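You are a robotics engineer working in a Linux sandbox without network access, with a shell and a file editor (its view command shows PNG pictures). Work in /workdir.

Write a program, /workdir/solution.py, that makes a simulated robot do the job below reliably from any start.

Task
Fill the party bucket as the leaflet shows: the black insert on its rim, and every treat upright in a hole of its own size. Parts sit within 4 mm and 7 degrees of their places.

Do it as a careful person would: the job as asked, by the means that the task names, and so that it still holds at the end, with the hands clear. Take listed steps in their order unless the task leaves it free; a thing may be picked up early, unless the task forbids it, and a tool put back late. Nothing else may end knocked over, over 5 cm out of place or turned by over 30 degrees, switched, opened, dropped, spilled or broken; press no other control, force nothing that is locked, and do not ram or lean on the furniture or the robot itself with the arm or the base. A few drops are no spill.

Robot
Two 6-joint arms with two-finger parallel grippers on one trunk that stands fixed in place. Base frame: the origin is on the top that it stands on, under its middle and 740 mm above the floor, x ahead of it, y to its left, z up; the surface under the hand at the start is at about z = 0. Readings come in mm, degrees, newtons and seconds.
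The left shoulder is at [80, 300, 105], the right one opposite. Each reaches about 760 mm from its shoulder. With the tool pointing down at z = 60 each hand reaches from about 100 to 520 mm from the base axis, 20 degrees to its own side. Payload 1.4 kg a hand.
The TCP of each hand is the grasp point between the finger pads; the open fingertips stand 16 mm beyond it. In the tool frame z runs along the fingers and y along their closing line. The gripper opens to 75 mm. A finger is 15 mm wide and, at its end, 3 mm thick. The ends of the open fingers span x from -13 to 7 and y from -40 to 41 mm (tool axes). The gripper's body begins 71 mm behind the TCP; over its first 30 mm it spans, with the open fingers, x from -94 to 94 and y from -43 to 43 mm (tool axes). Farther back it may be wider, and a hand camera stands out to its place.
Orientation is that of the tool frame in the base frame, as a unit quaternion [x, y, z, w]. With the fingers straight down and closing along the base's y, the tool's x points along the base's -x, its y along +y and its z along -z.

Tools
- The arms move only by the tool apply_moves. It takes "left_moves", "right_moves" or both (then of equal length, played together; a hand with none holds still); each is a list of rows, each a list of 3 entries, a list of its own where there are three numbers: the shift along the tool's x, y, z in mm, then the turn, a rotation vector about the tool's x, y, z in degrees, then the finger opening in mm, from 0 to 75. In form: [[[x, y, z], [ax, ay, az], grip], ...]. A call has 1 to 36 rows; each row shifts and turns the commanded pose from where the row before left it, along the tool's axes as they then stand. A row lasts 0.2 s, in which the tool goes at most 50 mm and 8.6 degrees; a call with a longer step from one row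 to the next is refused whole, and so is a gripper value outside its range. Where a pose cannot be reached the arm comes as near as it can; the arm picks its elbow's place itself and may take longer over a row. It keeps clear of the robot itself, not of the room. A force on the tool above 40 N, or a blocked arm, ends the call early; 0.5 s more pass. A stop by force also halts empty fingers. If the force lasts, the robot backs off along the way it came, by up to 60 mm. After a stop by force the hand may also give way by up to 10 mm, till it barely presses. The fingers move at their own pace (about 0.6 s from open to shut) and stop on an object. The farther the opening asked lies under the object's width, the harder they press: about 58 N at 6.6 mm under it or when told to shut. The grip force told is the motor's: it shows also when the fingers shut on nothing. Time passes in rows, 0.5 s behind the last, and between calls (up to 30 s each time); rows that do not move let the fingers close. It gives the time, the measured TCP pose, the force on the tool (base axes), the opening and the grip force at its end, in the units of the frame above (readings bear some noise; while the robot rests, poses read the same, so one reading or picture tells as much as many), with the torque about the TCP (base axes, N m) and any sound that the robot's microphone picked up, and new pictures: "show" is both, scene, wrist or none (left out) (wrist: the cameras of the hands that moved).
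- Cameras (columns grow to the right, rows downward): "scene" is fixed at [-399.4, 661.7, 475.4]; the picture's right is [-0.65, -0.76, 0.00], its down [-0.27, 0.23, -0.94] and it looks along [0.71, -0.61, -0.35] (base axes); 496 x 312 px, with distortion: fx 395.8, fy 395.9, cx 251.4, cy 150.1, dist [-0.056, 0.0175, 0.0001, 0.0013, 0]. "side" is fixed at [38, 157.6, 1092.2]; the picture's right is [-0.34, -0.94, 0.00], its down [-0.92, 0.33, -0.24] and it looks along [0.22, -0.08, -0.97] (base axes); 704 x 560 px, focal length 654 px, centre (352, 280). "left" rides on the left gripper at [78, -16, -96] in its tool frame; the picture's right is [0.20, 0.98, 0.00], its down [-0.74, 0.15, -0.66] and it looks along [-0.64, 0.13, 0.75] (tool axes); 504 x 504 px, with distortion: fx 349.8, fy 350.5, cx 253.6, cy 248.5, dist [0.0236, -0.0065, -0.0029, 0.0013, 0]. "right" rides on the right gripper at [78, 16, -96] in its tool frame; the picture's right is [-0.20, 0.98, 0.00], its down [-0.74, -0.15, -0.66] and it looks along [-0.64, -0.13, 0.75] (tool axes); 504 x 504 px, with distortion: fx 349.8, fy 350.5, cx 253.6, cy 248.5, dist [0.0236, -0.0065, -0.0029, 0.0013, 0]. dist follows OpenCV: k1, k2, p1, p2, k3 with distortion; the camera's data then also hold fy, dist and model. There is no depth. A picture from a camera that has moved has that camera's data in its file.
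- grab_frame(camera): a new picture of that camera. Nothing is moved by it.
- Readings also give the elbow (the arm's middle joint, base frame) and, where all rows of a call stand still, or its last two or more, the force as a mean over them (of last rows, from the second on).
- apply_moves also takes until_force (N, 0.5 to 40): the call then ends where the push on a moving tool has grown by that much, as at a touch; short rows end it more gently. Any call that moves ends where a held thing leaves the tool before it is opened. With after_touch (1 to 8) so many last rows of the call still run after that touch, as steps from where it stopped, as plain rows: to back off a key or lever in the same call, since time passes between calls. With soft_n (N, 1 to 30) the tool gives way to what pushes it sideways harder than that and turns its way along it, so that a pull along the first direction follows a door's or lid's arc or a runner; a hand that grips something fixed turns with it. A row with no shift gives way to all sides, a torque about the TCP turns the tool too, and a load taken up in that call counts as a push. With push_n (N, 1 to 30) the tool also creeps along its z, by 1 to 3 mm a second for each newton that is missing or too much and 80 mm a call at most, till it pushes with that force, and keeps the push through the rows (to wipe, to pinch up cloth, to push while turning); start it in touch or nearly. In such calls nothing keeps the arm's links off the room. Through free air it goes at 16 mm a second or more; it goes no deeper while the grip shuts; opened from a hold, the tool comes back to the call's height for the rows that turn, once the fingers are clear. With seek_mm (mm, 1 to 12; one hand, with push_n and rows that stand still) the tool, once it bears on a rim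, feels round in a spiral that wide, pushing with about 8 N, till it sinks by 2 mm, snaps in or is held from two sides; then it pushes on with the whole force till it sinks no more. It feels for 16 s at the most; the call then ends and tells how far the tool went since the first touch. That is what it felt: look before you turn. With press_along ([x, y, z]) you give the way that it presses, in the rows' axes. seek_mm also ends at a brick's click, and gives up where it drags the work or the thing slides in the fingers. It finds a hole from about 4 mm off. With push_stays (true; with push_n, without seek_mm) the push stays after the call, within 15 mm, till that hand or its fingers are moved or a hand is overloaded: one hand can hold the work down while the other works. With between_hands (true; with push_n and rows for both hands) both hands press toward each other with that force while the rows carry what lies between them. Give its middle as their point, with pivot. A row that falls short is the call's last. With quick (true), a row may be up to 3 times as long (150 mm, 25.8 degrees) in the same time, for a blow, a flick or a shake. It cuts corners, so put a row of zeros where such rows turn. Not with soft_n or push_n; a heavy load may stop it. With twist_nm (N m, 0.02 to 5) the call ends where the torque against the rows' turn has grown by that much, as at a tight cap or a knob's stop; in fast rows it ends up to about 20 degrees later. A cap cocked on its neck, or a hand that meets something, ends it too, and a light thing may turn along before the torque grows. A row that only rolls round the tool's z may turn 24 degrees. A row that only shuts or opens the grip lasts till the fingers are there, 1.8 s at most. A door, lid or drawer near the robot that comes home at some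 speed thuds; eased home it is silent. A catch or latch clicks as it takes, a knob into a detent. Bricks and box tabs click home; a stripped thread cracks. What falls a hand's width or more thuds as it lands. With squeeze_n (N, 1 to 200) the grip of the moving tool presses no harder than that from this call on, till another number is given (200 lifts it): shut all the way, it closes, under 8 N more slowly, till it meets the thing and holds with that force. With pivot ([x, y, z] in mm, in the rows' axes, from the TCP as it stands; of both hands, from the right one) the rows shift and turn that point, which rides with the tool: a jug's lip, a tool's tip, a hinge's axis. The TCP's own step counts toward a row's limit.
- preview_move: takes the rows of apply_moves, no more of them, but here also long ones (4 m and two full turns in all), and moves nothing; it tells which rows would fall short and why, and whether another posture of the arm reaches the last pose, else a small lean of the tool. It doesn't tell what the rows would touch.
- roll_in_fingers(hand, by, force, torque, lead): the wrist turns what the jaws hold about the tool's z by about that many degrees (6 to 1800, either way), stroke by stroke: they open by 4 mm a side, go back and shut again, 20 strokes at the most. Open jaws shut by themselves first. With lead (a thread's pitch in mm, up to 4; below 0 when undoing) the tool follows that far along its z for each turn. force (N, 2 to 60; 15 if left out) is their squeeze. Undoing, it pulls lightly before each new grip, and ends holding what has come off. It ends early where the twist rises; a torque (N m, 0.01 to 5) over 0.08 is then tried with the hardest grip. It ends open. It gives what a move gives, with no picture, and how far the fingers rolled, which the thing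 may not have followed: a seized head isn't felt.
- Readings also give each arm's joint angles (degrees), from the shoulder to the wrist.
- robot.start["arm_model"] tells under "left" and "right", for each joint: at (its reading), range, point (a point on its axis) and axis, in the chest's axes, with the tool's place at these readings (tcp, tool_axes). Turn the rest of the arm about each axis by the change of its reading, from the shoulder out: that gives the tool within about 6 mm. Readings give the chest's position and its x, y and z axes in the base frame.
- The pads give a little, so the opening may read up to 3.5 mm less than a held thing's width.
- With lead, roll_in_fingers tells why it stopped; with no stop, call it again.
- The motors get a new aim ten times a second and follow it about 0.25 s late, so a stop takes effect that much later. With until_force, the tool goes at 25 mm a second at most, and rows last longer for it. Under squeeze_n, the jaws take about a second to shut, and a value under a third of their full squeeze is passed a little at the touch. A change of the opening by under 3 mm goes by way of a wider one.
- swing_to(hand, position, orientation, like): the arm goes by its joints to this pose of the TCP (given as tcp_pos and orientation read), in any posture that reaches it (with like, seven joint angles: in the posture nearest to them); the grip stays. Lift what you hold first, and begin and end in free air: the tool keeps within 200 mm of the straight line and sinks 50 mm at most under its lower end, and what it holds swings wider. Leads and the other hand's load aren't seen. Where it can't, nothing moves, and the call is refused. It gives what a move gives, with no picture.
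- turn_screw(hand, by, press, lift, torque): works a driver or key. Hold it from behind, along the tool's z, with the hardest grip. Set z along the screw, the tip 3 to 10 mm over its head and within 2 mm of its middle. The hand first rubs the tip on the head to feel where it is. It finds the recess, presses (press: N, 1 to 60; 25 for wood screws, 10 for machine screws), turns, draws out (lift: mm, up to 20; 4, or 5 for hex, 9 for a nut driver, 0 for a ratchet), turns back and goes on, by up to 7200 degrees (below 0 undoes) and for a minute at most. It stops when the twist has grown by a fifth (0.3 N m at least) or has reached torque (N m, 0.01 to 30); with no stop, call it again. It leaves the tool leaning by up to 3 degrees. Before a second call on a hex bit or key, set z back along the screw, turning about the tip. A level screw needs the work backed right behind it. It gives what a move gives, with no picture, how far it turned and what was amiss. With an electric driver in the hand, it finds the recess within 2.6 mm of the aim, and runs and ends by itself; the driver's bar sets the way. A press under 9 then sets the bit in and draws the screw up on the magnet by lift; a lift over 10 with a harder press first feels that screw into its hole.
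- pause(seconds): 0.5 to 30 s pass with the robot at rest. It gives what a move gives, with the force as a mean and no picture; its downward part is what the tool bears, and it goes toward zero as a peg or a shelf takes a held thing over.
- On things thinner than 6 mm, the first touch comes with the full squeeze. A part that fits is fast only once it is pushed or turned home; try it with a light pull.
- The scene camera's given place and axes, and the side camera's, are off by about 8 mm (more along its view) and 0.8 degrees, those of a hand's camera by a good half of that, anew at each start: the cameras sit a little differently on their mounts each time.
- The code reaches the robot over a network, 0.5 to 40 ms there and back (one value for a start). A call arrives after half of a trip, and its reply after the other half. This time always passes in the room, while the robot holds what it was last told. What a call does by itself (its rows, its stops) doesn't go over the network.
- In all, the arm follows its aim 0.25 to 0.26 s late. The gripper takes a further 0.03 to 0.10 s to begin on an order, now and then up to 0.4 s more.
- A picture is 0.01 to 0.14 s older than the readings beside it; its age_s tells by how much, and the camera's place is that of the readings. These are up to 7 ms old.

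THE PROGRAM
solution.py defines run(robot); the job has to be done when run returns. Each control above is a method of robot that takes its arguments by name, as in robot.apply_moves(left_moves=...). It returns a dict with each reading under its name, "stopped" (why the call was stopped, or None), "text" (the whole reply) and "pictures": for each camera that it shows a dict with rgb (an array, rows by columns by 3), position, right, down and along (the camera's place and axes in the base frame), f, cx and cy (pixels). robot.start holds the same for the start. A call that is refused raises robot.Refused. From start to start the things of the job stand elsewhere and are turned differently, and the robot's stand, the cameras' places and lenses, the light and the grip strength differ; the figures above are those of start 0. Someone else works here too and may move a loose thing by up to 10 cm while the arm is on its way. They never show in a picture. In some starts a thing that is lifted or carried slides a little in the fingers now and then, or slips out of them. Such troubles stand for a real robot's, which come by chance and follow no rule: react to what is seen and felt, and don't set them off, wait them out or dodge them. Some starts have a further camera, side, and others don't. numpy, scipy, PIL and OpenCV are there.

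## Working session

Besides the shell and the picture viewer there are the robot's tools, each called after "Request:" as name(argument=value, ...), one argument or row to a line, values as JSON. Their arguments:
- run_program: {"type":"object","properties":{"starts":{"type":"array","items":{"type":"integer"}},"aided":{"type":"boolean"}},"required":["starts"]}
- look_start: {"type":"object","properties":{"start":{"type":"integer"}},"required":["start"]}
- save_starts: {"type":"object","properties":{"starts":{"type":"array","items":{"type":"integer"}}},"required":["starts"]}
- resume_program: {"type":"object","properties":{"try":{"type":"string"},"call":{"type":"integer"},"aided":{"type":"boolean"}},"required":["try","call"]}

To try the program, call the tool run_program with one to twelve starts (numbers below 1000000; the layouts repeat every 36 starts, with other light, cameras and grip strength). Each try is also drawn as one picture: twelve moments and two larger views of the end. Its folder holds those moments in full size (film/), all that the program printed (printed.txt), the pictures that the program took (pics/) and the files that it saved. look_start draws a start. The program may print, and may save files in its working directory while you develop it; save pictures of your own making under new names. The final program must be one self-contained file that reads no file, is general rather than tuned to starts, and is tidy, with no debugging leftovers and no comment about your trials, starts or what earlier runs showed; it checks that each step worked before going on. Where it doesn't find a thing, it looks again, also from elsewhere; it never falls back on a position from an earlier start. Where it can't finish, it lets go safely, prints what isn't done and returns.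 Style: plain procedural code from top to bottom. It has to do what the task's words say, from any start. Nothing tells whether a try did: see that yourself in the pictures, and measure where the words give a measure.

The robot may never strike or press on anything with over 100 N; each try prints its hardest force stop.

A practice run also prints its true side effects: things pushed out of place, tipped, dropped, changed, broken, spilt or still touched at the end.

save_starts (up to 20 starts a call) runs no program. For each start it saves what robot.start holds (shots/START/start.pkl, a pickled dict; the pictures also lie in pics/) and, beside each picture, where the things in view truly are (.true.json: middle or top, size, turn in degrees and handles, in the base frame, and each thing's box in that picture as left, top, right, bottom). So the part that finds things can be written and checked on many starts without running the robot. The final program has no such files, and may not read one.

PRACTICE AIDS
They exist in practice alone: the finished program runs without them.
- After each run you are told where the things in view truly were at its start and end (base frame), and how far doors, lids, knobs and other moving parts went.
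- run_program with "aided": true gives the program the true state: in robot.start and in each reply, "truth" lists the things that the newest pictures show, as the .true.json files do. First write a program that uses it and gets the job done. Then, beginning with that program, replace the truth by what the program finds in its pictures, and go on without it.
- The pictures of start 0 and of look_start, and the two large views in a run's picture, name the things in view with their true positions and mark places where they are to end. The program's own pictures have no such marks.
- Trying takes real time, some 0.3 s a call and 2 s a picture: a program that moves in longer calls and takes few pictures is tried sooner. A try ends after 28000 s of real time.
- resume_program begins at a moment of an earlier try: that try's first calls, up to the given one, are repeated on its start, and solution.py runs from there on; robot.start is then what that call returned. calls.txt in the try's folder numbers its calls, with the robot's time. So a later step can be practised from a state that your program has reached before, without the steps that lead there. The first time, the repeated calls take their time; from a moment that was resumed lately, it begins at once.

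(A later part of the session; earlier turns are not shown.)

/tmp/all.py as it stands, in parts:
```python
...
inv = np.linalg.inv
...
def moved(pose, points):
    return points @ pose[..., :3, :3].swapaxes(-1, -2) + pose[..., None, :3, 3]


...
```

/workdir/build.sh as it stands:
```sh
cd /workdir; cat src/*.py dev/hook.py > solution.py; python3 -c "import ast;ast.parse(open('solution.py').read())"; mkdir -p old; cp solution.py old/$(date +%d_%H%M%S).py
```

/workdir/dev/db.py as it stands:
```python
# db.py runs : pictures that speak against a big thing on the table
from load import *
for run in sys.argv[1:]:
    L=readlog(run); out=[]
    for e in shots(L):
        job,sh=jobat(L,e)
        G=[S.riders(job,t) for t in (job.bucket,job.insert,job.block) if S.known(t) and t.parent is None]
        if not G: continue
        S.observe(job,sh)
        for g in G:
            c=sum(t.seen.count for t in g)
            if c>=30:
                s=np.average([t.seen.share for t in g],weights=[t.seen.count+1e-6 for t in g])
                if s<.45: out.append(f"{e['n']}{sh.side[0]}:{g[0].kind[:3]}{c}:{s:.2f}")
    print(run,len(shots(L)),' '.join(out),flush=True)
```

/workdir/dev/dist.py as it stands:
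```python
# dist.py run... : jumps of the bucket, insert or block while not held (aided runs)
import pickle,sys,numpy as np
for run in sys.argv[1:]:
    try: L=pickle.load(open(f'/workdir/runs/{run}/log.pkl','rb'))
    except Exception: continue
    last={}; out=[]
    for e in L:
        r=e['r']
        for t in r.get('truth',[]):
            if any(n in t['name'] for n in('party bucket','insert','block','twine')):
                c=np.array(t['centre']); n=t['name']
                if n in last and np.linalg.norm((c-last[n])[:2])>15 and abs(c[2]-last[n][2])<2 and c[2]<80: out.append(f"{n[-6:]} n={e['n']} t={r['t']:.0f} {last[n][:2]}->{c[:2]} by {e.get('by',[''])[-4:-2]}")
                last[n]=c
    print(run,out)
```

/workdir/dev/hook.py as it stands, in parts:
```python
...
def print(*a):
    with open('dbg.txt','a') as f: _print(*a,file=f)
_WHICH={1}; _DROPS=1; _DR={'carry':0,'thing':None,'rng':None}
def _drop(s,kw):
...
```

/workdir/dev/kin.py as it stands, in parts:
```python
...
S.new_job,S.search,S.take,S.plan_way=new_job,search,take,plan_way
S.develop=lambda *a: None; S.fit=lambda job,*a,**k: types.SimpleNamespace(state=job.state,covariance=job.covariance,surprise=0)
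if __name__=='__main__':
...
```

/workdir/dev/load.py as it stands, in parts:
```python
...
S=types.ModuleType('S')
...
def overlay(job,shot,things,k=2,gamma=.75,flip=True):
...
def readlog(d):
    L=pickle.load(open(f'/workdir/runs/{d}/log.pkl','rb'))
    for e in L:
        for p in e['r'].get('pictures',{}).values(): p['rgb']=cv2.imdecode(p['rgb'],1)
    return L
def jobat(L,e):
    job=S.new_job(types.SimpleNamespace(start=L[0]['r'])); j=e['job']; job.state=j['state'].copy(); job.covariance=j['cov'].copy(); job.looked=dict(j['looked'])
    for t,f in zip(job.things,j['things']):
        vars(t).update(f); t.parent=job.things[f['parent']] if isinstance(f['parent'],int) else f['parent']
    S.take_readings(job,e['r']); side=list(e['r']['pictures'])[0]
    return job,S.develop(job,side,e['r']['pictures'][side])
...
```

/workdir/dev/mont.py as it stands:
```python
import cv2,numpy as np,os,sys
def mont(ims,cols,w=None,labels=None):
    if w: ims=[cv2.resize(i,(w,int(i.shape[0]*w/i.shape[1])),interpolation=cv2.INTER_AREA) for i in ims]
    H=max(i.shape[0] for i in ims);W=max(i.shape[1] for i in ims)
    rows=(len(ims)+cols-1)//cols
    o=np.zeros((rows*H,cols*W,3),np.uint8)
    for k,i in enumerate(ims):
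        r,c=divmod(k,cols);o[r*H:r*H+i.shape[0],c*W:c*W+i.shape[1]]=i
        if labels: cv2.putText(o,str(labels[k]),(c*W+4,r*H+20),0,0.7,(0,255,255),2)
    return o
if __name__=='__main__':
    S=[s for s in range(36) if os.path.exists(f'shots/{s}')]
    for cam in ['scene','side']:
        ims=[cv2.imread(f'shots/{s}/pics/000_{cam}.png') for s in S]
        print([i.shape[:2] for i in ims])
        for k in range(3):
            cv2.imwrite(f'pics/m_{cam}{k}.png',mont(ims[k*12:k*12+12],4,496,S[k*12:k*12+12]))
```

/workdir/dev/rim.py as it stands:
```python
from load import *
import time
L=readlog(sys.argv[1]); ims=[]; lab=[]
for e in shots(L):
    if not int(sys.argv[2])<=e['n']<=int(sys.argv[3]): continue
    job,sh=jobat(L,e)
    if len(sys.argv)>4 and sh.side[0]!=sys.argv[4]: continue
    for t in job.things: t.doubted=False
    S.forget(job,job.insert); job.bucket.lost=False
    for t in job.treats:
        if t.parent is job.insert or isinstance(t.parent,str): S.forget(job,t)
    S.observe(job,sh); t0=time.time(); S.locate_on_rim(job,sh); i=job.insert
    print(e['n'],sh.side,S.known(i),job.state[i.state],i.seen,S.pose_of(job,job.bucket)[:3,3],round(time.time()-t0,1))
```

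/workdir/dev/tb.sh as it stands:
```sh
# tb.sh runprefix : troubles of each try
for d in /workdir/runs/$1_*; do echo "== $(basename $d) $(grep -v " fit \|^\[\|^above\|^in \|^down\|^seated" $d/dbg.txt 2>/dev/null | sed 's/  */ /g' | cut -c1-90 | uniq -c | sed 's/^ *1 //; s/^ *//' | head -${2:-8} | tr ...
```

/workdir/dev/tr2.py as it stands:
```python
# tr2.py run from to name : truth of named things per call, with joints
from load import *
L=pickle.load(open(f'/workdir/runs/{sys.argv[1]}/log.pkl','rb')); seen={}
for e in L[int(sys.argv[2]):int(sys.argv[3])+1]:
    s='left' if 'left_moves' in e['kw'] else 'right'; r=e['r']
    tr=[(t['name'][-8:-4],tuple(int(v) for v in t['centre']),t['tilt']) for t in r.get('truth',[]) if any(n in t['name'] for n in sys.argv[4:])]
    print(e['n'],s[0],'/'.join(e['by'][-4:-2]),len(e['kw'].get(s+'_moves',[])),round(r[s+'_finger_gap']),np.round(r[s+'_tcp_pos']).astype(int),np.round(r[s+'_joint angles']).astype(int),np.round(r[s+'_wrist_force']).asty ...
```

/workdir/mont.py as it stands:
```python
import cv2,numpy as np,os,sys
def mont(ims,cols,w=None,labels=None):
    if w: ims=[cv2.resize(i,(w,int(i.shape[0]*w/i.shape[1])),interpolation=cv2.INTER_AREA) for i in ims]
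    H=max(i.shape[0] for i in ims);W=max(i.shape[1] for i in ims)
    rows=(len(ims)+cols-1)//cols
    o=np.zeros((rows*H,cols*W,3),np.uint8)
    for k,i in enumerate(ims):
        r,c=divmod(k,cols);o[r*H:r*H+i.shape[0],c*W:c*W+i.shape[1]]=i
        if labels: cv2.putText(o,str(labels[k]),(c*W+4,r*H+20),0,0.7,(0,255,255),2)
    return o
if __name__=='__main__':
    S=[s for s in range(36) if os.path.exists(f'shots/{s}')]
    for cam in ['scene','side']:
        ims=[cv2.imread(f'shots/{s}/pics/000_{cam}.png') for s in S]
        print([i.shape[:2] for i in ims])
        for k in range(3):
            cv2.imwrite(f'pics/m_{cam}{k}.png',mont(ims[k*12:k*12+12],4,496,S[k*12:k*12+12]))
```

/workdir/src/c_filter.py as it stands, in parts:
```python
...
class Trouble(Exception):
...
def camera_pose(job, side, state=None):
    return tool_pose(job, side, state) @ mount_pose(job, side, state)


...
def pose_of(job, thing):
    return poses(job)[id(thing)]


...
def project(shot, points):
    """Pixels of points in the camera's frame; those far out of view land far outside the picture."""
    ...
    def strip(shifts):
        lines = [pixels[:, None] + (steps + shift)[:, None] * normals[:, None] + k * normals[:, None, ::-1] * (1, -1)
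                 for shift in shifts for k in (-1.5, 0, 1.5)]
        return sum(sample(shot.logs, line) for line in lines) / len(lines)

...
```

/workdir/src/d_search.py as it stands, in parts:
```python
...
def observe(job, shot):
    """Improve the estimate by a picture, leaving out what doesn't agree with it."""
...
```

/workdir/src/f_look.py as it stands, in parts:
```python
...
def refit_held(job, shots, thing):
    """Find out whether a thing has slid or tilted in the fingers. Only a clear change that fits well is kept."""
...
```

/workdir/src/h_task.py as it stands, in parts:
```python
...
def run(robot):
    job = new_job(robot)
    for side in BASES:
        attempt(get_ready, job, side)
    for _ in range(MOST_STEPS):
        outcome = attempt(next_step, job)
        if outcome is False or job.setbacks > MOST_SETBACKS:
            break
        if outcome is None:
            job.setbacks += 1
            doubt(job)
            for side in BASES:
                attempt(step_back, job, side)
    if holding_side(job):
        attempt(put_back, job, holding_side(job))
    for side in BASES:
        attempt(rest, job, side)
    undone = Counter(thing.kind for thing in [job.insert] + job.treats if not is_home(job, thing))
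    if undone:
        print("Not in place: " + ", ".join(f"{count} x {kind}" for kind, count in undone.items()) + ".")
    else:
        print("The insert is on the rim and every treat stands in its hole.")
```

```bash
cd /workdir; python3 - <<'E'
import glob
fs=sorted(glob.glob('src/*.py'))
for f in fs:
    s=open(f).read().strip('\n')+'\n'
    open(f,'w').write(s if f==fs[-1] else s+'\n\n')
E
sed -i 's/^_WHICH={1}; _DROPS=1;/_WHICH=None; _DROPS=0;/' dev/hook.py; grep -n "^_WHICH" dev/hook.py; sh build.sh; cd dev; export OMP_NUM_THREADS=1 OPENBLAS_NUM_THREADS=1; sed -i 's/^S.develop=lambda/S.find_camera=lambda *a: None; S.develop=lambda/' kin.py; (python3 kin.py 0 12 33 > /tmp/a.txt & python3 kin.py 5 17 21 > /tmp/b.txt; wait); cat /tmp/a.txt /tmp/b.txt; python3 rim.py 025_start157 133 133; python3 db.py 026_start154
```

```text
9:_WHICH=None; _DROPS=0; _DR={'carry':0,'thing':None,'rng':None}
0 12 calls 271 rows 1388 stops 2 slow 0.7 cpu 43 li25 ll30 ll40 rl40 ll35 ls30 ls30 ls25 ls40 lb30 lb25 rb35 lb35
12 12 calls 276 rows 1454 stops 3 slow 1.4 cpu 40 ri25 rl30 rl30 rl50 rl30 rs30 rs30 rs25 rs50 lb50 rb30 rb25 rb50
33 12 calls 279 rows 1377 stops 3 slow 5.3 cpu 39 ri25 rl40 ll35 rl30 rl30 rs25 ls30 rs35 ls35 rb30 rb40 lb35 lb30
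5 12 calls 272 rows 1456 stops 3 slow 3.3 cpu 46 li25 ll35 ll40 ll30 ll30 ls30 ls25 ls30 ls35 lb25 lb40 lb35 rb35
17 12 calls 274 rows 1537 stops 3 slow 1.8 cpu 40 ri25 rl30 rl35 rl50 rl35 rs30 rs25 rs30 rs50 rb30 rb45 rb35 rb25
21 12 calls 267 rows 1504 stops 3 slow 2.0 cpu 33 ri25 rl35 rl30 rl50 rl30 rs30 rs30 rs25 rs50 rb30 rb25 rb35 rb50
133 right True [  8.26  -7.49  17.27 -10.25 -11.75   1.09] namespace(count=258, share=np.float64(0.9306930693069307), hole_count=157, holes=np.float64(1.0)) [333.85 104.64  -0.02] 4.1
026_start154 20 51r:buc136:0.14
```

Request:
run_program(
  starts=[192,195,197,198,201,213,181,182,183,184,185,186],
  aided=true,
)

```text
start 192: the program ran to its end; ended at 944 s after 566 calls; force stops 0; side effects: none; picture: runs/027_start192/film.png
truly, at the start (base frame, mm): party bucket middle [288.0, -74.0, 72.0], turned 176.0 degrees; treat insert middle [198.0, 139.0, 25.0], turned -86.0 degrees; sweet tube middle [298.0, -221.0, 45.0], turned 56.0 degrees; sweet tube middle [296.0, -279.0, 45.0], turned 93.0 degrees; sweet tube middle [295.0, -337.0, 45.0], turned 130.0 degrees; sweet tube middle [293.0, -395.0, 45.0], turned 167.0 degrees; bubble tube middle [234.0, -219.0, 43.0], turned -92.0 degrees; bubble tube middle [232.0, -277.0, 43.0], turned -55.0 degrees; bubble tube middle [231.0, -335.0, 43.0], turned -18.0 degrees; bubble tube middle [229.0, -393.0, 43.0], turned 19.0 degrees; pumpkin lollipop middle [362.0, -224.0, 54.0], turned -156.0 degrees; pumpkin lollipop middle [361.0, -282.0, 54.0], turned -119.0 degrees; pumpkin lollipop middle [360.0, -339.0, 54.0], turned -82.0 degrees; pumpkin lollipop middle [359.0, -396.0, 54.0], turned -45.0 degrees; long leg middle [369.0, 406.0, 37.0],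 turned -90.0 degrees; treat block middle [296.0, -308.0, 13.0], turned -92.0 degrees
truly, at the end (base frame, mm): party bucket middle [290.0, -81.0, 72.0], turned 176.0 degrees; treat insert middle [289.0, -81.0, 144.0], turned -115.0 degrees; sweet tube middle [314.0, -27.0, 163.0], turned 108.0 degrees; sweet tube middle [235.0, -57.0, 163.0], turned 115.0 degrees; sweet tube middle [343.0, -106.0, 163.0], turned 168.0 degrees; sweet tube middle [264.0, -136.0, 163.0], turned -35.0 degrees; bubble tube middle [231.0, -103.0, 161.0], turned -145.0 degrees; bubble tube middle [268.0, -23.0, 161.0], turned -56.0 degrees; bubble tube middle [347.0, -60.0, 161.0], turned 64.0 degrees; bubble tube middle [311.0, -140.0, 161.0], turned -168.0 degrees; pumpkin lollipop middle [301.0, -108.0, 173.0], turned -127.0 degrees; pumpkin lollipop middle [318.0, -70.0, 173.0], turned -83.0 degrees; pumpkin lollipop middle [278.0, -55.0, 173.0], turned -15.0 degrees; pumpkin lollipop middle [262.0, -92.0, 173.0], turned 44.0 degrees; long leg middle [323.0, 406.0, 37.0], turned -90.0 degrees; short leg middle [277.0, 414.0, 35.0], turned -90.0 degrees

start 195: the program ran to its end; ended at 767 s after 475 calls; force stops 0; side effects: none; picture: runs/027_start195/film.png
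truly, at the start (base frame, mm): party bucket middle [307.0, -105.0, 72.0], turned 169.0 degrees; treat insert middle [177.0, 132.0, 25.0], turned -81.0 degrees; sweet tube middle [328.0, -257.0, 45.0], turned 58.0 degrees; sweet tube middle [328.0, -315.0, 45.0], turned 95.0 degrees; sweet tube middle [328.0, -373.0, 45.0], turned 132.0 degrees; sweet tube middle [327.0, -431.0, 45.0], turned 169.0 degrees; bubble tube middle [264.0, -257.0, 43.0], turned -90.0 degrees; bubble tube middle [264.0, -315.0, 43.0], turned -53.0 degrees; bubble tube middle [264.0, -373.0, 43.0], turned -16.0 degrees; bubble tube middle [263.0, -431.0, 43.0], turned 21.0 degrees; pumpkin lollipop middle [390.0, -259.0, 54.0], turned -154.0 degrees; pumpkin lollipop middle [393.0, -317.0, 54.0], turned -117.0 degrees; pumpkin lollipop middle [393.0, -374.0, 54.0], turned -80.0 degrees; pumpkin lollipop middle [393.0, -431.0, 54.0], turned -43.0 degrees; long leg middle [369.0, 406.0, 37.0], turned -90.0 degrees; long leg middle [323.0, 406.0, 37.0], turned -90.0 degrees
truly, at the end (base frame, mm): party bucket middle [306.0, -105.0, 72.0], turned 169.0 degrees; treat insert middle [307.0, -105.0, 144.0], turned -112.0 degrees; sweet tube middle [329.0, -49.0, 163.0], turned 111.0 degrees; sweet tube middle [251.0, -83.0, 163.0], turned 141.0 degrees; sweet tube middle [284.0, -161.0, 163.0], turned 171.0 degrees; sweet tube middle [362.0, -128.0, 163.0], turned -138.0 degrees; bubble tube middle [283.0, -48.0, 161.0], turned -113.0 degrees; bubble tube middle [364.0, -81.0, 161.0], turned 8.0 degrees; bubble tube middle [331.0, -162.0, 161.0], turned 38.0 degrees; bubble tube middle [250.0, -130.0, 161.0], turned 82.0 degrees; pumpkin lollipop middle [282.0, -115.0, 173.0], turned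 -124.0 degrees; pumpkin lollipop middle [297.0, -77.0, 173.0], turned -72.0 degrees; pumpkin lollipop middle [332.0, -93.0, 173.0], turned -5.0 degrees; pumpkin lollipop middle [320.0, -132.0, 173.0], turned -13.0 degrees; long leg middle [323.0, 406.0, 37.0], turned -90.0 degrees; short leg middle [277.0, 414.0, 35.0], turned -90.0 degrees

start 197: the program ran to its end; ended at 926 s after 522 calls; force stops 0; side effects: none; picture: runs/027_start197/film.png
truly, at the start (base frame, mm): party bucket middle [276.0, -185.0, 72.0], turned 172.0 degrees; treat insert middle [211.0, 60.0, 25.0], turned -45.0 degrees; sweet tube middle [294.0, -335.0, 45.0], turned 53.0 degrees; sweet tube middle [289.0, -393.0, 45.0], turned 90.0 degrees; sweet tube middle [284.0, -451.0, 45.0], turned 127.0 degrees; sweet tube middle [280.0, -509.0, 45.0], turned 164.0 degrees; bubble tube middle [230.0, -330.0, 43.0], turned -95.0 degrees; bubble tube middle [225.0, -388.0, 43.0], turned -58.0 degrees; bubble tube middle [221.0, -446.0, 43.0], turned -21.0 degrees; bubble tube middle [216.0, -503.0, 43.0], turned 16.0 degrees; pumpkin lollipop middle [357.0, -342.0, 54.0], turned -159.0 degrees; pumpkin lollipop middle [354.0, -400.0, 54.0], turned -122.0 degrees; pumpkin lollipop middle [350.0, -457.0, 54.0], turned -85.0 degrees; pumpkin lollipop middle [345.0, -514.0, 54.0], turned -48.0 degrees; long leg middle [369.0, 306.0, 37.0], turned -90.0 degrees; long leg middle [323.0, 306.0, 37.0], turned -90.0 degrees
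truly, at the end (base frame, mm): party bucket middle [274.0, -186.0, 72.0], turned 171.0 degrees; treat insert middle [273.0, -185.0, 144.0], turned -89.0 degrees; sweet tube middle [273.0, -126.0, 163.0], turned 96.0 degrees; sweet tube middle [213.0, -186.0, 163.0], turned 164.0 degrees; sweet tube middle [333.0, -184.0, 163.0], turned 163.0 degrees; sweet tube middle [274.0, -246.0, 163.0], turned -122.0 degrees; bubble tube middle [230.0, -230.0, 161.0], turned -89.0 degrees; bubble tube middle [317.0, -141.0, 161.0], turned -22.0 degrees; bubble tube middle [229.0, -142.0, 161.0], turned 15.0 degrees; bubble tube middle [318.0, -229.0, 161.0], turned 120.0 degrees; pumpkin lollipop middle [253.0, -167.0, 173.0], turned -101.0 degrees; pumpkin lollipop middle [253.0, -206.0, 173.0], turned -94.0 degrees; pumpkin lollipop middle [292.0, -205.0, 173.0], turned -33.0 degrees; pumpkin lollipop middle [292.0, -165.0, 173.0], turned -5.0 degrees; long leg middle [323.0, 306.0, 37.0], turned -90.0 degrees; short leg middle [277.0, 314.0, 35.0], turned -90.0 degrees

start 198: the program ran to its end; ended at 935 s after 533 calls; force stops 0; side effects: none; picture: runs/027_start198/film.png
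truly, at the start (base frame, mm): party bucket middle [293.0, -175.0, 72.0], turned 153.0 degrees; treat insert middle [192.0, 54.0, 25.0], turned -79.0 degrees; sweet tube middle [406.0, -331.0, 45.0], turned 42.0 degrees; sweet tube middle [390.0, -387.0, 45.0], turned 79.0 degrees; sweet tube middle [375.0, -443.0, 45.0], turned 116.0 degrees; sweet tube middle [359.0, -499.0, 45.0], turned 153.0 degrees; bubble tube middle [344.0, -314.0, 43.0], turned -106.0 degrees; bubble tube middle [329.0, -370.0, 43.0], turned -69.0 degrees; bubble tube middle [313.0, -426.0, 43.0], turned -32.0 degrees; bubble tube middle [298.0, -482.0, 43.0], turned 5.0 degrees; pumpkin lollipop middle [467.0, -350.0, 54.0], turned -170.0 degrees; pumpkin lollipop middle [453.0, -406.0, 54.0], turned -133.0 degrees; pumpkin lollipop middle [438.0, -461.0, 54.0], turned -96.0 degrees; pumpkin lollipop middle [423.0, -516.0, 54.0], turned -59.0 degrees; long leg middle [369.0, 306.0, 37.0], turned -90.0 degrees; long leg middle [323.0, 306.0, 37.0], turned -90.0 degrees
truly, at the end (base frame, mm): party bucket middle [287.0, -177.0, 72.0], turned 150.0 degrees; treat insert middle [286.0, -177.0, 144.0], turned -119.0 degrees; sweet tube middle [257.0, -230.0, 163.0], turned 57.0 degrees; sweet tube middle [315.0, -125.0, 163.0], turned 104.0 degrees; sweet tube middle [234.0, -148.0, 163.0], turned 162.0 degrees; sweet tube middle [339.0, -206.0, 163.0], turned -152.0 degrees; bubble tube middle [270.0, -118.0, 161.0], turned -112.0 degrees; bubble tube middle [346.0, -161.0, 161.0], turned -38.0 degrees; bubble tube middle [227.0, -194.0, 161.0], turned 15.0 degrees; bubble tube middle [303.0, -237.0, 161.0], turned 58.0 degrees; pumpkin lollipop middle [296.0, -204.0, 173.0], turned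 -150.0 degrees; pumpkin lollipop middle [278.0, -151.0, 173.0], turned -88.0 degrees; pumpkin lollipop middle [314.0, -169.0, 173.0], turned -19.0 degrees; pumpkin lollipop middle [257.0, -183.0, 173.0], turned -5.0 degrees; long leg middle [323.0, 306.0, 37.0], turned -90.0 degrees; short leg middle [277.0, 314.0, 35.0], turned -90.0 degrees

start 201: the program ran to its end; ended at 820 s after 526 calls; force stops 0; side effects: none; picture: runs/027_start201/film.png
truly, at the start (base frame, mm): party bucket middle [304.0, -186.0, 72.0], turned 179.0 degrees; treat insert middle [208.0, 84.0, 25.0], turned -75.0 degrees; sweet tube middle [381.0, -346.0, 45.0], turned 59.0 degrees; sweet tube middle [382.0, -404.0, 45.0], turned 96.0 degrees; sweet tube middle [382.0, -462.0, 45.0], turned 133.0 degrees; sweet tube middle [383.0, -520.0, 45.0], turned 170.0 degrees; bubble tube middle [317.0, -347.0, 43.0], turned -89.0 degrees; bubble tube middle [318.0, -405.0, 43.0], turned -52.0 degrees; bubble tube middle [318.0, -463.0, 43.0], turned -15.0 degrees; bubble tube middle [319.0, -521.0, 43.0], turned 22.0 degrees; pumpkin lollipop middle [445.0, -347.0, 54.0], turned -153.0 degrees; pumpkin lollipop middle [447.0, -405.0, 54.0], turned -116.0 degrees; pumpkin lollipop middle [448.0, -462.0, 54.0], turned -80.0 degrees; pumpkin lollipop middle [449.0, -519.0, 54.0], turned -43.0 degrees; long leg middle [369.0, 306.0, 37.0], turned -90.0 degrees; long leg middle [323.0, 306.0, 37.0], turned -90.0 degrees
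truly, at the end (base frame, mm): party bucket middle [299.0, -184.0, 72.0], turned 179.0 degrees; treat insert middle [298.0, -183.0, 144.0], turned -100.0 degrees; sweet tube middle [239.0, -172.0, 163.0], turned 100.0 degrees; sweet tube middle [287.0, -242.0, 163.0], turned 123.0 degrees; sweet tube middle [357.0, -194.0, 163.0], turned -163.0 degrees; sweet tube middle [309.0, -124.0, 163.0], turned -134.0 degrees; bubble tube middle [333.0, -234.0, 161.0], turned -32.0 degrees; bubble tube middle [349.0, -148.0, 161.0], turned -3.0 degrees; bubble tube middle [247.0, -218.0, 161.0], turned 42.0 degrees; bubble tube middle [263.0, -132.0, 161.0], turned 93.0 degrees; pumpkin lollipop middle [276.0, -201.0, 173.0], turned -128.0 degrees; pumpkin lollipop middle [321.0, -165.0, 173.0], turned -105.0 degrees; pumpkin lollipop middle [313.0, -207.0, 173.0], turned -29.0 degrees; pumpkin lollipop middle [283.0, -161.0, 173.0], turned 43.0 degrees; short leg middle [277.0, 314.0, 35.0], turned -90.0 degrees; long leg middle [323.0, 306.0, 37.0], turned -90.0 degrees

start 213: the program ran to its end; ended at 823 s after 513 calls; force stops 0; side effects: none; picture: runs/027_start213/film.png
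truly, at the start (base frame, mm): party bucket middle [217.0, -90.0, 72.0], turned -8.0 degrees; treat insert middle [297.0, -351.0, 25.0], turned 68.0 degrees; sweet tube middle [262.0, 52.0, 45.0], turned -123.0 degrees; sweet tube middle [263.0, 110.0, 45.0], turned -86.0 degrees; sweet tube middle [263.0, 168.0, 45.0], turned -49.0 degrees; sweet tube middle [264.0, 226.0, 45.0], turned -12.0 degrees; bubble tube middle [326.0, 51.0, 43.0], turned 89.0 degrees; bubble tube middle [327.0, 109.0, 43.0], turned 126.0 degrees; bubble tube middle [327.0, 167.0, 43.0], turned 163.0 degrees; bubble tube middle [328.0, 225.0, 43.0], turned -160.0 degrees; pumpkin lollipop middle [198.0, 55.0, 54.0], turned 25.0 degrees; pumpkin lollipop middle [198.0, 113.0, 54.0], turned 62.0 degrees; pumpkin lollipop middle [198.0, 170.0, 54.0], turned 99.0 degrees; pumpkin lollipop middle [198.0, 227.0, 54.0], turned 136.0 degrees; ball of twine middle [241.0, 352.0, 36.0], turned 75.0 degrees; treat block middle [263.0, 139.0, 13.0], turned 89.0 degrees
truly, at the end (base frame, mm): party bucket middle [216.0, -89.0, 72.0], turned -9.0 degrees; treat insert middle [215.0, -88.0, 144.0], turned 133.0 degrees; sweet tube middle [172.0, -129.0, 163.0], turned -168.0 degrees; sweet tube middle [259.0, -47.0, 163.0], turned -80.0 degrees; sweet tube middle [256.0, -132.0, 163.0], turned -33.0 degrees; sweet tube middle [174.0, -45.0, 163.0], turned -36.0 degrees; bubble tube middle [277.0, -90.0, 161.0], turned 82.0 degrees; bubble tube middle [217.0, -26.0, 161.0], turned 72.0 degrees; bubble tube middle [213.0, -150.0, 161.0], turned -167.0 degrees; bubble tube middle [153.0, -86.0, 161.0], turned 131.0 degrees; pumpkin lollipop middle [188.0, -88.0, 173.0], turned 55.0 degrees; pumpkin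 lollipop middle [217.0, -61.0, 173.0], turned 53.0 degrees; pumpkin lollipop middle [245.0, -91.0, 173.0], turned 68.0 degrees; pumpkin lollipop middle [213.0, -119.0, 173.0], turned 143.0 degrees; ball of twine middle [241.0, 352.0, 36.0], turned 75.0 degrees; treat block middle [263.0, 139.0, 13.0], turned 89.0 degrees

start 181: the program ran to its end; ended at 799 s after 498 calls; force stops 0; side effects: none; picture: runs/027_start181/film.png
truly, at the start (base frame, mm): party bucket middle [335.0, 130.0, 72.0], turned -167.0 degrees; treat insert middle [272.0, 408.0, 25.0], turned -67.0 degrees; sweet tube middle [281.0, -39.0, 45.0], turned 76.0 degrees; sweet tube middle [299.0, -94.0, 45.0], turned 113.0 degrees; sweet tube middle [316.0, -149.0, 45.0], turned 150.0 degrees; sweet tube middle [334.0, -204.0, 45.0], turned -173.0 degrees; bubble tube middle [220.0, -58.0, 43.0], turned -72.0 degrees; bubble tube middle [238.0, -113.0, 43.0], turned -35.0 degrees; bubble tube middle [255.0, -169.0, 43.0], turned 2.0 degrees; bubble tube middle [273.0, -224.0, 43.0], turned 39.0 degrees; pumpkin lollipop middle [342.0, -21.0, 54.0], turned -136.0 degrees; pumpkin lollipop middle [361.0, -76.0, 54.0], turned -99.0 degrees; pumpkin lollipop middle [379.0, -130.0, 54.0], turned -62.0 degrees; pumpkin lollipop middle [397.0, -184.0, 54.0], turned -25.0 degrees; ball of twine middle [246.0, -352.0, 36.0], turned -73.0 degrees; treat block middle [308.0, -121.0, 13.0], turned -72.0 degrees
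truly, at the end (base frame, mm): party bucket middle [292.0, 74.0, 72.0], turned -168.0 degrees; treat insert middle [292.0, 73.0, 144.0], turned -138.0 degrees; sweet tube middle [333.0, 29.0, 163.0], turned 71.0 degrees; sweet tube middle [251.0, 118.0, 163.0], turned 123.0 degrees; sweet tube middle [336.0, 114.0, 163.0], turned 108.0 degrees; sweet tube middle [248.0, 32.0, 163.0], turned -155.0 degrees; bubble tube middle [353.0, 70.0, 161.0], turned -40.0 degrees; bubble tube middle [230.0, 76.0, 161.0], turned 19.0 degrees; bubble tube middle [295.0, 135.0, 161.0], turned -13.0 degrees; bubble tube middle [289.0, 11.0, 161.0], turned 78.0 degrees; pumpkin lollipop middle [320.0, 73.0, 173.0], turned 174.0 degrees; pumpkin lollipop middle [295.0, 101.0, 173.0], turned -112.0 degrees; pumpkin lollipop middle [288.0, 43.0, 173.0], turned -30.0 degrees; pumpkin lollipop middle [264.0, 75.0, 173.0], turned 6.0 degrees; ball of twine middle [246.0, -352.0, 36.0], turned -73.0 degrees; treat block middle [308.0, -121.0, 13.0], turned -72.0 degrees

start 182: the program ran to its end; ended at 849 s after 533 calls; force stops 0; side effects: none; picture: runs/027_start182/film.png
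truly, at the start (base frame, mm): party bucket middle [318.0, 125.0, 72.0], turned -180.0 degrees; treat insert middle [336.0, 354.0, 25.0], turned -72.0 degrees; sweet tube middle [355.0, -19.0, 45.0], turned 53.0 degrees; sweet tube middle [350.0, -77.0, 45.0], turned 90.0 degrees; sweet tube middle [345.0, -135.0, 45.0], turned 127.0 degrees; sweet tube middle [340.0, -192.0, 45.0], turned 164.0 degrees; bubble tube middle [291.0, -14.0, 43.0], turned -95.0 degrees; bubble tube middle [286.0, -71.0, 43.0], turned -58.0 degrees; bubble tube middle [281.0, -129.0, 43.0], turned -21.0 degrees; bubble tube middle [276.0, -187.0, 43.0], turned 16.0 degrees; pumpkin lollipop middle [418.0, -26.0, 54.0], turned -159.0 degrees; pumpkin lollipop middle [414.0, -84.0, 54.0], turned -122.0 degrees; pumpkin lollipop middle [410.0, -141.0, 54.0], turned -85.0 degrees; pumpkin lollipop middle [405.0, -198.0, 54.0], turned -48.0 degrees; ball of twine middle [255.0, -286.0, 36.0], turned -85.0 degrees; leaflet middle [593.0, 396.0, 133.0], turned -98.0 degrees
truly, at the end (base frame, mm): party bucket middle [315.0, 123.0, 72.0], turned -176.0 degrees; treat insert middle [314.0, 122.0, 144.0], turned -112.0 degrees; sweet tube middle [259.0, 145.0, 163.0], turned 12.0 degrees; sweet tube middle [370.0, 99.0, 163.0], turned 118.0 degrees; sweet tube middle [337.0, 177.0, 163.0], turned 132.0 degrees; sweet tube middle [291.0, 66.0, 163.0], turned -154.0 degrees; bubble tube middle [338.0, 65.0, 161.0], turned -60.0 degrees; bubble tube middle [256.0, 99.0, 161.0], turned -67.0 degrees; bubble tube middle [290.0, 180.0, 161.0], turned -16.0 degrees; bubble tube middle [372.0, 146.0, 161.0], turned 13.0 degrees; pumpkin lollipop middle [327.0, 95.0, 173.0], turned -161.0 degrees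; pumpkin lollipop middle [304.0, 148.0, 173.0], turned -111.0 degrees; pumpkin lollipop middle [339.0, 134.0, 173.0], turned -66.0 degrees; pumpkin lollipop middle [289.0, 113.0, 173.0], turned -14.0 degrees; ball of twine middle [255.0, -286.0, 36.0], turned -85.0 degrees; treat block middle [347.0, -106.0, 13.0], turned -95.0 degrees

start 183: the program ran to its end; ended at 789 s after 476 calls; force stops 0; side effects: none; picture: runs/027_start183/film.png
truly, at the start (base frame, mm): party bucket middle [302.0, 117.0, 72.0], turned 180.0 degrees; treat insert middle [300.0, 377.0, 25.0], turned -67.0 degrees; sweet tube middle [173.0, -26.0, 45.0], turned 69.0 degrees; sweet tube middle [185.0, -82.0, 45.0], turned 106.0 degrees; sweet tube middle [196.0, -139.0, 45.0], turned 143.0 degrees; sweet tube middle [207.0, -196.0, 45.0], turned -180.0 degrees; bubble tube middle [111.0, -38.0, 43.0], turned -79.0 degrees; bubble tube middle [122.0, -95.0, 43.0], turned -42.0 degrees; bubble tube middle [133.0, -152.0, 43.0], turned -5.0 degrees; bubble tube middle [145.0, -209.0, 43.0], turned 32.0 degrees; pumpkin lollipop middle [236.0, -15.0, 54.0], turned -143.0 degrees; pumpkin lollipop middle [249.0, -71.0, 54.0], turned -106.0 degrees; pumpkin lollipop middle [261.0, -127.0, 54.0], turned -69.0 degrees; pumpkin lollipop middle [272.0, -183.0, 54.0], turned -32.0 degrees; leaflet middle [567.0, 267.0, 133.0], turned -95.0 degrees; ball of twine middle [237.0, -339.0, 36.0], turned -67.0 degrees
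truly, at the end (base frame, mm): party bucket middle [302.0, 117.0, 72.0], turned -180.0 degrees; treat insert middle [301.0, 117.0, 144.0], turned -121.0 degrees; sweet tube middle [250.0, 147.0, 163.0], turned 101.0 degrees; sweet tube middle [352.0, 86.0, 163.0], turned 145.0 degrees; sweet tube middle [332.0, 168.0, 163.0], turned -139.0 degrees; sweet tube middle [271.0, 65.0, 163.0], turned -124.0 degrees; bubble tube middle [316.0, 57.0, 161.0], turned -120.0 degrees; bubble tube middle [361.0, 132.0, 161.0], turned 49.0 degrees; bubble tube middle [286.0, 177.0, 161.0], turned 5.0 degrees; bubble tube middle [241.0, 102.0, 161.0], turned 132.0 degrees; pumpkin lollipop middle [296.0, 145.0, 173.0], turned -140.0 degrees; pumpkin lollipop middle [308.0, 86.0, 173.0], turned -81.0 degrees; pumpkin lollipop middle [330.0, 122.0, 173.0], turned -44.0 degrees; pumpkin lollipop middle [273.0, 112.0, 173.0], turned -37.0 degrees; ball of twine middle [237.0, -339.0, 36.0], turned -67.0 degrees; leaflet middle [567.0, 267.0, 133.0], turned -95.0 degrees

start 184: the program ran to its end; ended at 818 s after 510 calls; force stops 0; side effects: none; picture: runs/027_start184/film.png
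truly, at the start (base frame, mm): party bucket middle [295.0, 125.0, 72.0], turned 180.0 degrees; treat insert middle [334.0, 338.0, 25.0], turned -77.0 degrees; sweet tube middle [355.0, -17.0, 45.0], turned 65.0 degrees; sweet tube middle [362.0, -75.0, 45.0], turned 102.0 degrees; sweet tube middle [368.0, -132.0, 45.0], turned 139.0 degrees; sweet tube middle [375.0, -190.0, 45.0], turned 176.0 degrees; bubble tube middle [291.0, -25.0, 43.0], turned -83.0 degrees; bubble tube middle [298.0, -82.0, 43.0], turned -46.0 degrees; bubble tube middle [305.0, -140.0, 43.0], turned -9.0 degrees; bubble tube middle [312.0, -197.0, 43.0], turned 28.0 degrees; pumpkin lollipop middle [418.0, -11.0, 54.0], turned -147.0 degrees; pumpkin lollipop middle [426.0, -69.0, 54.0], turned -110.0 degrees; pumpkin lollipop middle [434.0, -125.0, 54.0], turned -73.0 degrees; pumpkin lollipop middle [441.0, -182.0, 54.0], turned -36.0 degrees; ball of twine middle [321.0, -343.0, 36.0], turned -101.0 degrees; leaflet middle [572.0, 276.0, 133.0], turned -90.0 degrees
truly, at the end (base frame, mm): party bucket middle [295.0, 125.0, 72.0], turned -179.0 degrees; treat insert middle [293.0, 124.0, 144.0], turned -117.0 degrees; sweet tube middle [240.0, 151.0, 163.0], turned 31.0 degrees; sweet tube middle [347.0, 97.0, 163.0], turned 121.0 degrees; sweet tube middle [320.0, 177.0, 163.0], turned 120.0 degrees; sweet tube middle [267.0, 70.0, 163.0], turned -143.0 degrees; bubble tube middle [313.0, 65.0, 161.0], turned -34.0 degrees; bubble tube middle [353.0, 144.0, 161.0], turned 1.0 degrees; bubble tube middle [274.0, 183.0, 161.0], turned -13.0 degrees; bubble tube middle [235.0, 105.0, 161.0], turned 18.0 degrees; pumpkin lollipop middle [319.0, 133.0, 173.0], turned -166.0 degrees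; pumpkin lollipop middle [285.0, 154.0, 173.0], turned -106.0 degrees; pumpkin lollipop middle [268.0, 115.0, 173.0], turned -32.0 degrees; pumpkin lollipop middle [302.0, 96.0, 173.0], turned 5.0 degrees; ball of twine middle [321.0, -343.0, 36.0], turned -101.0 degrees; leaflet middle [572.0, 276.0, 133.0], turned -90.0 degrees

start 185: the program ran to its end; ended at 831 s after 495 calls; force stops 0; side effects: none; picture: runs/027_start185/film.png
truly, at the start (base frame, mm): party bucket middle [271.0, 119.0, 72.0], turned -163.0 degrees; treat insert middle [334.0, 400.0, 25.0], turned -90.0 degrees; sweet tube middle [191.0, -39.0, 45.0], turned 51.0 degrees; sweet tube middle [184.0, -96.0, 45.0], turned 88.0 degrees; sweet tube middle [177.0, -154.0, 45.0], turned 125.0 degrees; sweet tube middle [170.0, -211.0, 45.0], turned 162.0 degrees; bubble tube middle [128.0, -31.0, 43.0], turned -97.0 degrees; bubble tube middle [121.0, -88.0, 43.0], turned -60.0 degrees; bubble tube middle [113.0, -146.0, 43.0], turned -23.0 degrees; bubble tube middle [106.0, -203.0, 43.0], turned 14.0 degrees; pumpkin lollipop middle [254.0, -48.0, 54.0], turned -161.0 degrees; pumpkin lollipop middle [248.0, -106.0, 54.0], turned -124.0 degrees; pumpkin lollipop middle [242.0, -163.0, 54.0], turned -87.0 degrees; pumpkin lollipop middle [235.0, -219.0, 54.0], turned -50.0 degrees; ball of twine middle [285.0, -359.0, 36.0], turned -106.0 degrees; leaflet middle [612.0, 366.0, 133.0], turned -87.0 degrees
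truly, at the end (base frame, mm): party bucket middle [270.0, 119.0, 72.0], turned -163.0 degrees; treat insert middle [269.0, 119.0, 144.0], turned -151.0 degrees; sweet tube middle [321.0, 148.0, 163.0], turned 94.0 degrees; sweet tube middle [297.0, 67.0, 163.0], turned 102.0 degrees; sweet tube middle [216.0, 90.0, 163.0], turned 153.0 degrees; sweet tube middle [239.0, 172.0, 163.0], turned -170.0 degrees; bubble tube middle [252.0, 60.0, 161.0], turned -159.0 degrees; bubble tube middle [328.0, 102.0, 161.0], turned 6.0 degrees; bubble tube middle [209.0, 136.0, 161.0], turned 36.0 degrees; bubble tube middle [286.0, 179.0, 161.0], turned 42.0 degrees; pumpkin lollipop middle [263.0, 91.0, 173.0], turned -160.0 degrees; pumpkin lollipop middle [296.0, 111.0, 173.0], turned -96.0 degrees; pumpkin lollipop middle [243.0, 127.0, 173.0], turned -66.0 degrees; pumpkin lollipop middle [277.0, 145.0, 173.0], turned 23.0 degrees; ball of twine middle [285.0, -359.0, 36.0], turned -106.0 degrees; treat block middle [180.0, -125.0, 13.0], turned -97.0 degrees

start 186: the program ran to its end; ended at 753 s after 474 calls; force stops 0; side effects: none; picture: runs/027_start186/film.png
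truly, at the start (base frame, mm): party bucket middle [300.0, 139.0, 72.0], turned 177.0 degrees; treat insert middle [307.0, 392.0, 25.0], turned -86.0 degrees; sweet tube middle [345.0, -46.0, 45.0], turned 52.0 degrees; sweet tube middle [339.0, -104.0, 45.0], turned 89.0 degrees; sweet tube middle [333.0, -162.0, 45.0], turned 126.0 degrees; sweet tube middle [327.0, -219.0, 45.0], turned 163.0 degrees; bubble tube middle [282.0, -39.0, 43.0], turned -96.0 degrees; bubble tube middle [275.0, -97.0, 43.0], turned -59.0 degrees; bubble tube middle [269.0, -155.0, 43.0], turned -22.0 degrees; bubble tube middle [263.0, -212.0, 43.0], turned 15.0 degrees; pumpkin lollipop middle [408.0, -55.0, 54.0], turned -160.0 degrees; pumpkin lollipop middle [403.0, -112.0, 54.0], turned -123.0 degrees; pumpkin lollipop middle [398.0, -169.0, 54.0], turned -86.0 degrees; pumpkin lollipop middle [392.0, -226.0, 54.0], turned -49.0 degrees; leaflet middle [549.0, 266.0, 133.0], turned -93.0 degrees; ball of twine middle [264.0, -330.0, 36.0], turned -117.0 degrees
truly, at the end (base frame, mm): party bucket middle [301.0, 138.0, 72.0], turned 177.0 degrees; treat insert middle [300.0, 138.0, 144.0], turned -145.0 degrees; sweet tube middle [334.0, 89.0, 163.0], turned 41.0 degrees; sweet tube middle [265.0, 186.0, 163.0], turned 107.0 degrees; sweet tube middle [349.0, 172.0, 163.0], turned 107.0 degrees; sweet tube middle [252.0, 103.0, 163.0], turned -163.0 degrees; bubble tube middle [310.0, 199.0, 161.0], turned -55.0 degrees; bubble tube middle [361.0, 128.0, 161.0], turned -18.0 degrees; bubble tube middle [239.0, 148.0, 161.0], turned 27.0 degrees; bubble tube middle [289.0, 77.0, 161.0], turned 42.0 degrees; pumpkin lollipop middle [304.0, 164.0, 173.0], turned -149.0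 degrees; pumpkin lollipop middle [274.0, 143.0, 173.0], turned -82.0 degrees; pumpkin lollipop middle [330.0, 134.0, 173.0], turned -74.0 degrees; pumpkin lollipop middle [295.0, 111.0, 173.0], turned -1.0 degrees; ball of twine middle [264.0, -330.0, 36.0], turned -117.0 degrees; leaflet middle [549.0, 266.0, 133.0], turned -93.0 degrees
```

```bash
cd /workdir/dev; sh tb.sh 027 12 | sed 's/The insert is on the rim and every treat stands in its hole./DONE/'; python3 dist.py $(ls ../runs | grep ^027) | grep -v "\[\]"; cat > fin.py <<'E'
# fin.py prefix : true end state against the places (aided runs): last known truth of each thing
from load import *
for d in sorted(glob.glob(f'/workdir/runs/{sys.argv[1]}_*')):
    L=pickle.load(open(d+'/log.pkl','rb')); last=None; mt=0
    for e in L:
        tr=e['r'].get('truth',[])
        for t in tr:
            if 'bucket' in t['name']: mt=max(mt,t['tilt'])
        T=[t for t in tr if any(k in t['name'] for k in('tube','lolli'))]
        if len(T)==12 and any('insert' in t['name'] for t in tr): last=tr
    print(d[-12:],'bucket max tilt',mt,'tilts',[t['tilt'] for t in last if any(k in t['name'] for k in('insert','tube','lolli'))] if last else None)
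E
python3 fin.py 027
```

```text
== 027_start181 DONE|calls 498 t 799.2 real 1133 cpu 154|
== 027_start182 2 Trouble: the lollipop didn't enter its hole.|DONE|calls 533 t 849.0 real 1263 cpu 166|
== 027_start183 DONE|calls 476 t 788.7 real 1178 cpu 171|
== 027_start184 DONE|calls 510 t 818.2 real 1216 cpu 171|
== 027_start185 DONE|calls 495 t 830.7 real 1269 cpu 196|
== 027_start186 DONE|calls 474 t 752.5 real 1094 cpu 146|
== 027_start192 REFIT 184 lollipop [ 3.1 -0.23 -0.48] [-0.07 -1.09 0.09] 78 0.77|2 Trouble: the bubble tube didn't enter its hole.|DONE|calls 566 t 944.2 real 1410 cpu 246|
== 027_start195 DONE|calls 475 t 767.5 real 1135 cpu 146|
== 027_start197 REFIT 62 lollipop [37.04 -2.09 0.47] [ -0.59 -20.09 -1.28] 65 0.75|Trouble: the goal is out of the right hand's reach.|REFIT 87 lollipop [-32.37 4.38 8. ] [ 2.59 18.8 -0.01] 84 0.74|Trouble: the lollipop didn't enter its hole.|DONE|calls 522 t 926.3 real 1462 cpu 251|
== 027_start198 REFIT 217 lollipop [ 3.63 -0.21 -0.73] [-0.03 -0.99 0.08] 86 0.7|DONE|calls 533 t 935.1 real 1363 cpu 216|
== 027_start201 Trouble: the insert has been moved.|REFIT 82 lollipop [-10.81 5.7 0.68] [ 3.8 7.38 -0.3 ] 85 0.87|REFIT 87 lollipop [12.89 -1.73 0.39] [-0.97 -6.85 0.2 ] 87 0.79|DONE|calls 526 t 820.1 real 1169 cpu 161|
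== 027_start213 DONE|calls 513 t 822.6 real 1224 cpu 180|
027_start181 ["bucket n=7 t=13 [335. 130.]->[324. 117.] by ['travel', 'go']", "bucket n=8 t=13 [324. 117.]->[291.  74.] by ['look_round', 'glance']"]
027_start201 ["insert n=27 t=74 [208.  84.]->[266.  66.] by ['travel', 'go']"]
027_start181 bucket max tilt 0 tilts [0, 0, 0, 0, 0, 0, 0, 0, 0, 3, 3, 3, 3]
027_start182 bucket max tilt 0 tilts [0, 0, 0, 0, 0, 0, 0, 0, 0, 2, 3, 2, 3]
027_start183 bucket max tilt 0 tilts [0, 0, 0, 0, 0, 0, 0, 0, 0, 3, 3, 3, 3]
027_start184 bucket max tilt 0 tilts [0, 0, 0, 0, 0, 0, 0, 0, 0, 3, 3, 3, 0]
027_start185 bucket max tilt 0 tilts [0, 0, 0, 0, 0, 0, 0, 0, 0, 3, 0, 3, 3]
027_start186 bucket max tilt 0 tilts [0, 0, 0, 0, 0, 0, 0, 0, 0, 3, 3, 3, 3]
027_start192 bucket max tilt 0 tilts [0, 0, 0, 0, 0, 0, 0, 0, 0, 3, 3, 3, 0]
027_start195 bucket max tilt 0 tilts [0, 0, 0, 0, 0, 0, 0, 0, 0, 3, 3, 3, 3]
027_start197 bucket max tilt 0 tilts [0, 0, 0, 0, 0, 0, 0, 0, 0, 3, 0, 3, 3]
027_start198 bucket max tilt 0 tilts [0, 0, 0, 0, 0, 0, 0, 0, 0, 3, 3, 0, 3]
027_start201 bucket max tilt 0 tilts [0, 0, 0, 0, 0, 0, 0, 0, 0, 3, 3, 3, 2]
027_start213 bucket max tilt 0 tilts [0, 0, 0, 0, 0, 0, 0, 0, 0, 3, 2, 3, 3]
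```

```bash
cd /workdir/dev; cat slides.py; cat rf.py; for r in 027_start197 027_start201; do echo $r; grep -n -B3 -A1 REFIT ../runs/$r/dbg.txt | cut -c1-140; done
```

```text
# slides.py run... : per carry, the held thing's estimated shift in the fingers at its last picture
from load import *
for run in sys.argv[1:]:
    L=pickle.load(open(f'/workdir/runs/{run}/log.pkl','rb')); out={}
    for e in L:
        if 'job' not in e: continue
        for k,t in enumerate(e['job']['things']):
            if isinstance(t['parent'],str):
                st=e['job']['state'][t['state']]; P=t['nominal']@S.frame(st[:3],st[3:]); g=P[:3]@(0,0,S.GRIP_HEIGHT[t['kind']],1)
                d=P[:3,:3].T@(g-S.GRIP_POINT); out[k]=f"{t['kind'][0]}{d[0]:+.0f},{d[2]:+.0f},{st[4]:+.0f}"
    print(run[4:],' '.join(out.values()))
# rf.py run n... : refit_held on logged pictures
from load import *
import time
L=readlog(sys.argv[1]); ims=[]
for n in sys.argv[2:]:
    e=[e for e in L if e['n']==int(n) and 'job' in e][0]; job,sh=jobat(L,e); S.observe(job,sh)
    t=[t for t in job.things if isinstance(t.parent,str)][0]; a=S.hold_of(job,t); t0=time.time(); S.refit_held(job,[sh],t); d=a@S.inv(S.hold_of(job,t))
    s=S.support(job,[sh],t,(2,)); print(n,d[:3,3],S.turn_of(d),np.round(s),round(time.time()-t0,1)); ims.append(overlay(job,sh,[t],1.2))
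cv2.imwrite('/tmp/v.png',mont(ims,min(3,len(ims)),None,sys.argv[2:]))
027_start197
27-  [53] r fit blo89:0.99 s=1.8
28-[59] t=104 put_treat right insert 1 60.0
29-  [62] r fit ins76:0.86/1.00 lol79:0.47 s=0.5
30:  REFIT 62 lollipop [37.04 -2.09  0.47] [ -0.59 -20.09  -1.28] 65 0.75
31-Trouble: the goal is out of the right hand's reach.
--
41-  [75] r fit blo100:0.97 lol71:0.73 s=1.6
42-  [87] l fit buc53:0.91 ins132:0.92/0.98 blo106:0.94 s=1.9
43-  [87] r fit blo110:0.96 lol60:0.62 s=2.1
44:  REFIT 87 lollipop [-32.37   4.38   8.  ] [ 2.59 18.8  -0.01] 84 0.74
45-Trouble: the lollipop didn't enter its hole.
027_start201
51-  [70] r fit blo89:0.98 s=2.1
52-[79] t=149 put_treat right insert 2 75.0
53-  [82] r fit ins203:0.76/0.97 blo27:1.00 lol84:0.45 s=1.3
54:  REFIT 82 lollipop [-10.81   5.7    0.68] [ 3.8   7.38 -0.3 ] 85 0.87
55-  [86] l fit buc52:1.00 ins322:0.96/0.94 blo9:1.00 lol21:0.14 s=2.3
--
58-  [86] l fit lol22:0.05 s=0.1
59-  [87] r fit ins232:0.83/0.99 lol85:0.74 s=1.6
60-  [87] r fit ins232:0.83/0.99 lol85:0.74 s=1.5
61:  REFIT 87 lollipop [12.89 -1.73  0.39] [-0.97 -6.85  0.2 ] 87 0.79
62-  [91] l fit buc53:1.00 ins320:0.98/0.94 blo8:1.00 lol21:1.00 s=1.2
```

```bash
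cd /workdir/dev; export OMP_NUM_THREADS=1; cat > rf2.py <<'E'
# rf2.py run:n ... : raw zoom, before and after the refit
from load import *
ims=[];lab=[]
for a in sys.argv[1:]:
    run,n=a.split(':'); L=readlog(run); e=[e for e in L if e['n']==int(n) and 'job' in e][0]; job,sh=jobat(L,e)
    for t in job.things: t.doubted=False
    S.observe(job,sh); t=[t for t in job.things if isinstance(t.parent,str)][0]
    u=S.project(sh,S.moved(S.inv(S.camera_pose(job,sh.side))@S.pose_of(job,t),np.array([[0,0,55.]])))[0]; K=2.4
    def crop(im):
        x,y=int((503-u[0])*K),int((503-u[1])*K); im=cv2.copyMakeBorder(im,400,400,400,400,0); return im[y+400-330:y+400+330,x+400-160:x+400+160]
    ims.append(crop(overlay(job,sh,[t],K))); S.refit_held(job,[sh],t); ims.append(crop(overlay(job,sh,[t],K))); lab+=[a[4:],'after']
cv2.imwrite('/tmp/v.png',mont(ims,6,None,lab))
E
python3 rf2.py 027_start197:62 027_start201:82 025_start156:213; python3 tr2.py 027_start197 56 90 lolli | grep "\[(" | cut -c1-170 | head
```

```text
56 r settle/go 2 34 [ 345 -459   97] [-29  -6   0 119  36  89  -3] [ 2 -1  1] [('loll', (357, -342, 54), 2), ('loll', (354, -400, 54), 2), ('loll', (350, -457, 54), 2), (
57 r take/grip 3 25 [ 345 -459   97] [-29  -6   0 120  36  89  -3] [ 1 -1  1] [('loll', (349, -458, 54), 3)]
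58 r rise/go 5 25 [ 345 -458  118] [-29  -6   0 115  41  89  -3] [0 0 0] [('loll', (348, -457, 75), 3)]
59 r rise/go 5 25 [ 344 -457  187] [-29  -6   0  99  56  89  -3] [-1  1 -2] [('loll', (348, -457, 144), 3)]
60 r travel/go 9 25 [ 288 -266  300] [  9 -23   0  86  77  92   6] [ 1  1 -1] [('loll', (296, -263, 259), 8)]
61 r travel/go 3 25 [ 256 -203  316] [ 28 -23   0  82  80  94   8] [0 1 2] [('loll', (263, -197, 274), 9)]
62 r look/glance 1 25 [ 256 -202  316] [ 28 -23   0  82  80  94   8] [0 0 0] [('loll', (264, -197, 274), 9)]
63 r travel/go 10 25 [ 297 -413  202] [-27  -4   0  90  79  89   6] [-3  0 -1] [('loll', (292, -405, 161), 19)]
65 r travel/go 3 25 [ 339 -452  144] [-29   4   0  96  63  90   4] [0 0 1] [('loll', (336, -444, 102), 17)]
66 l travel/go 25 75 [ 187 -237  255] [70 22  0 69 38 84 90] [ 0  3 -1] [('loll', (335, -444, 102), 17)]
```

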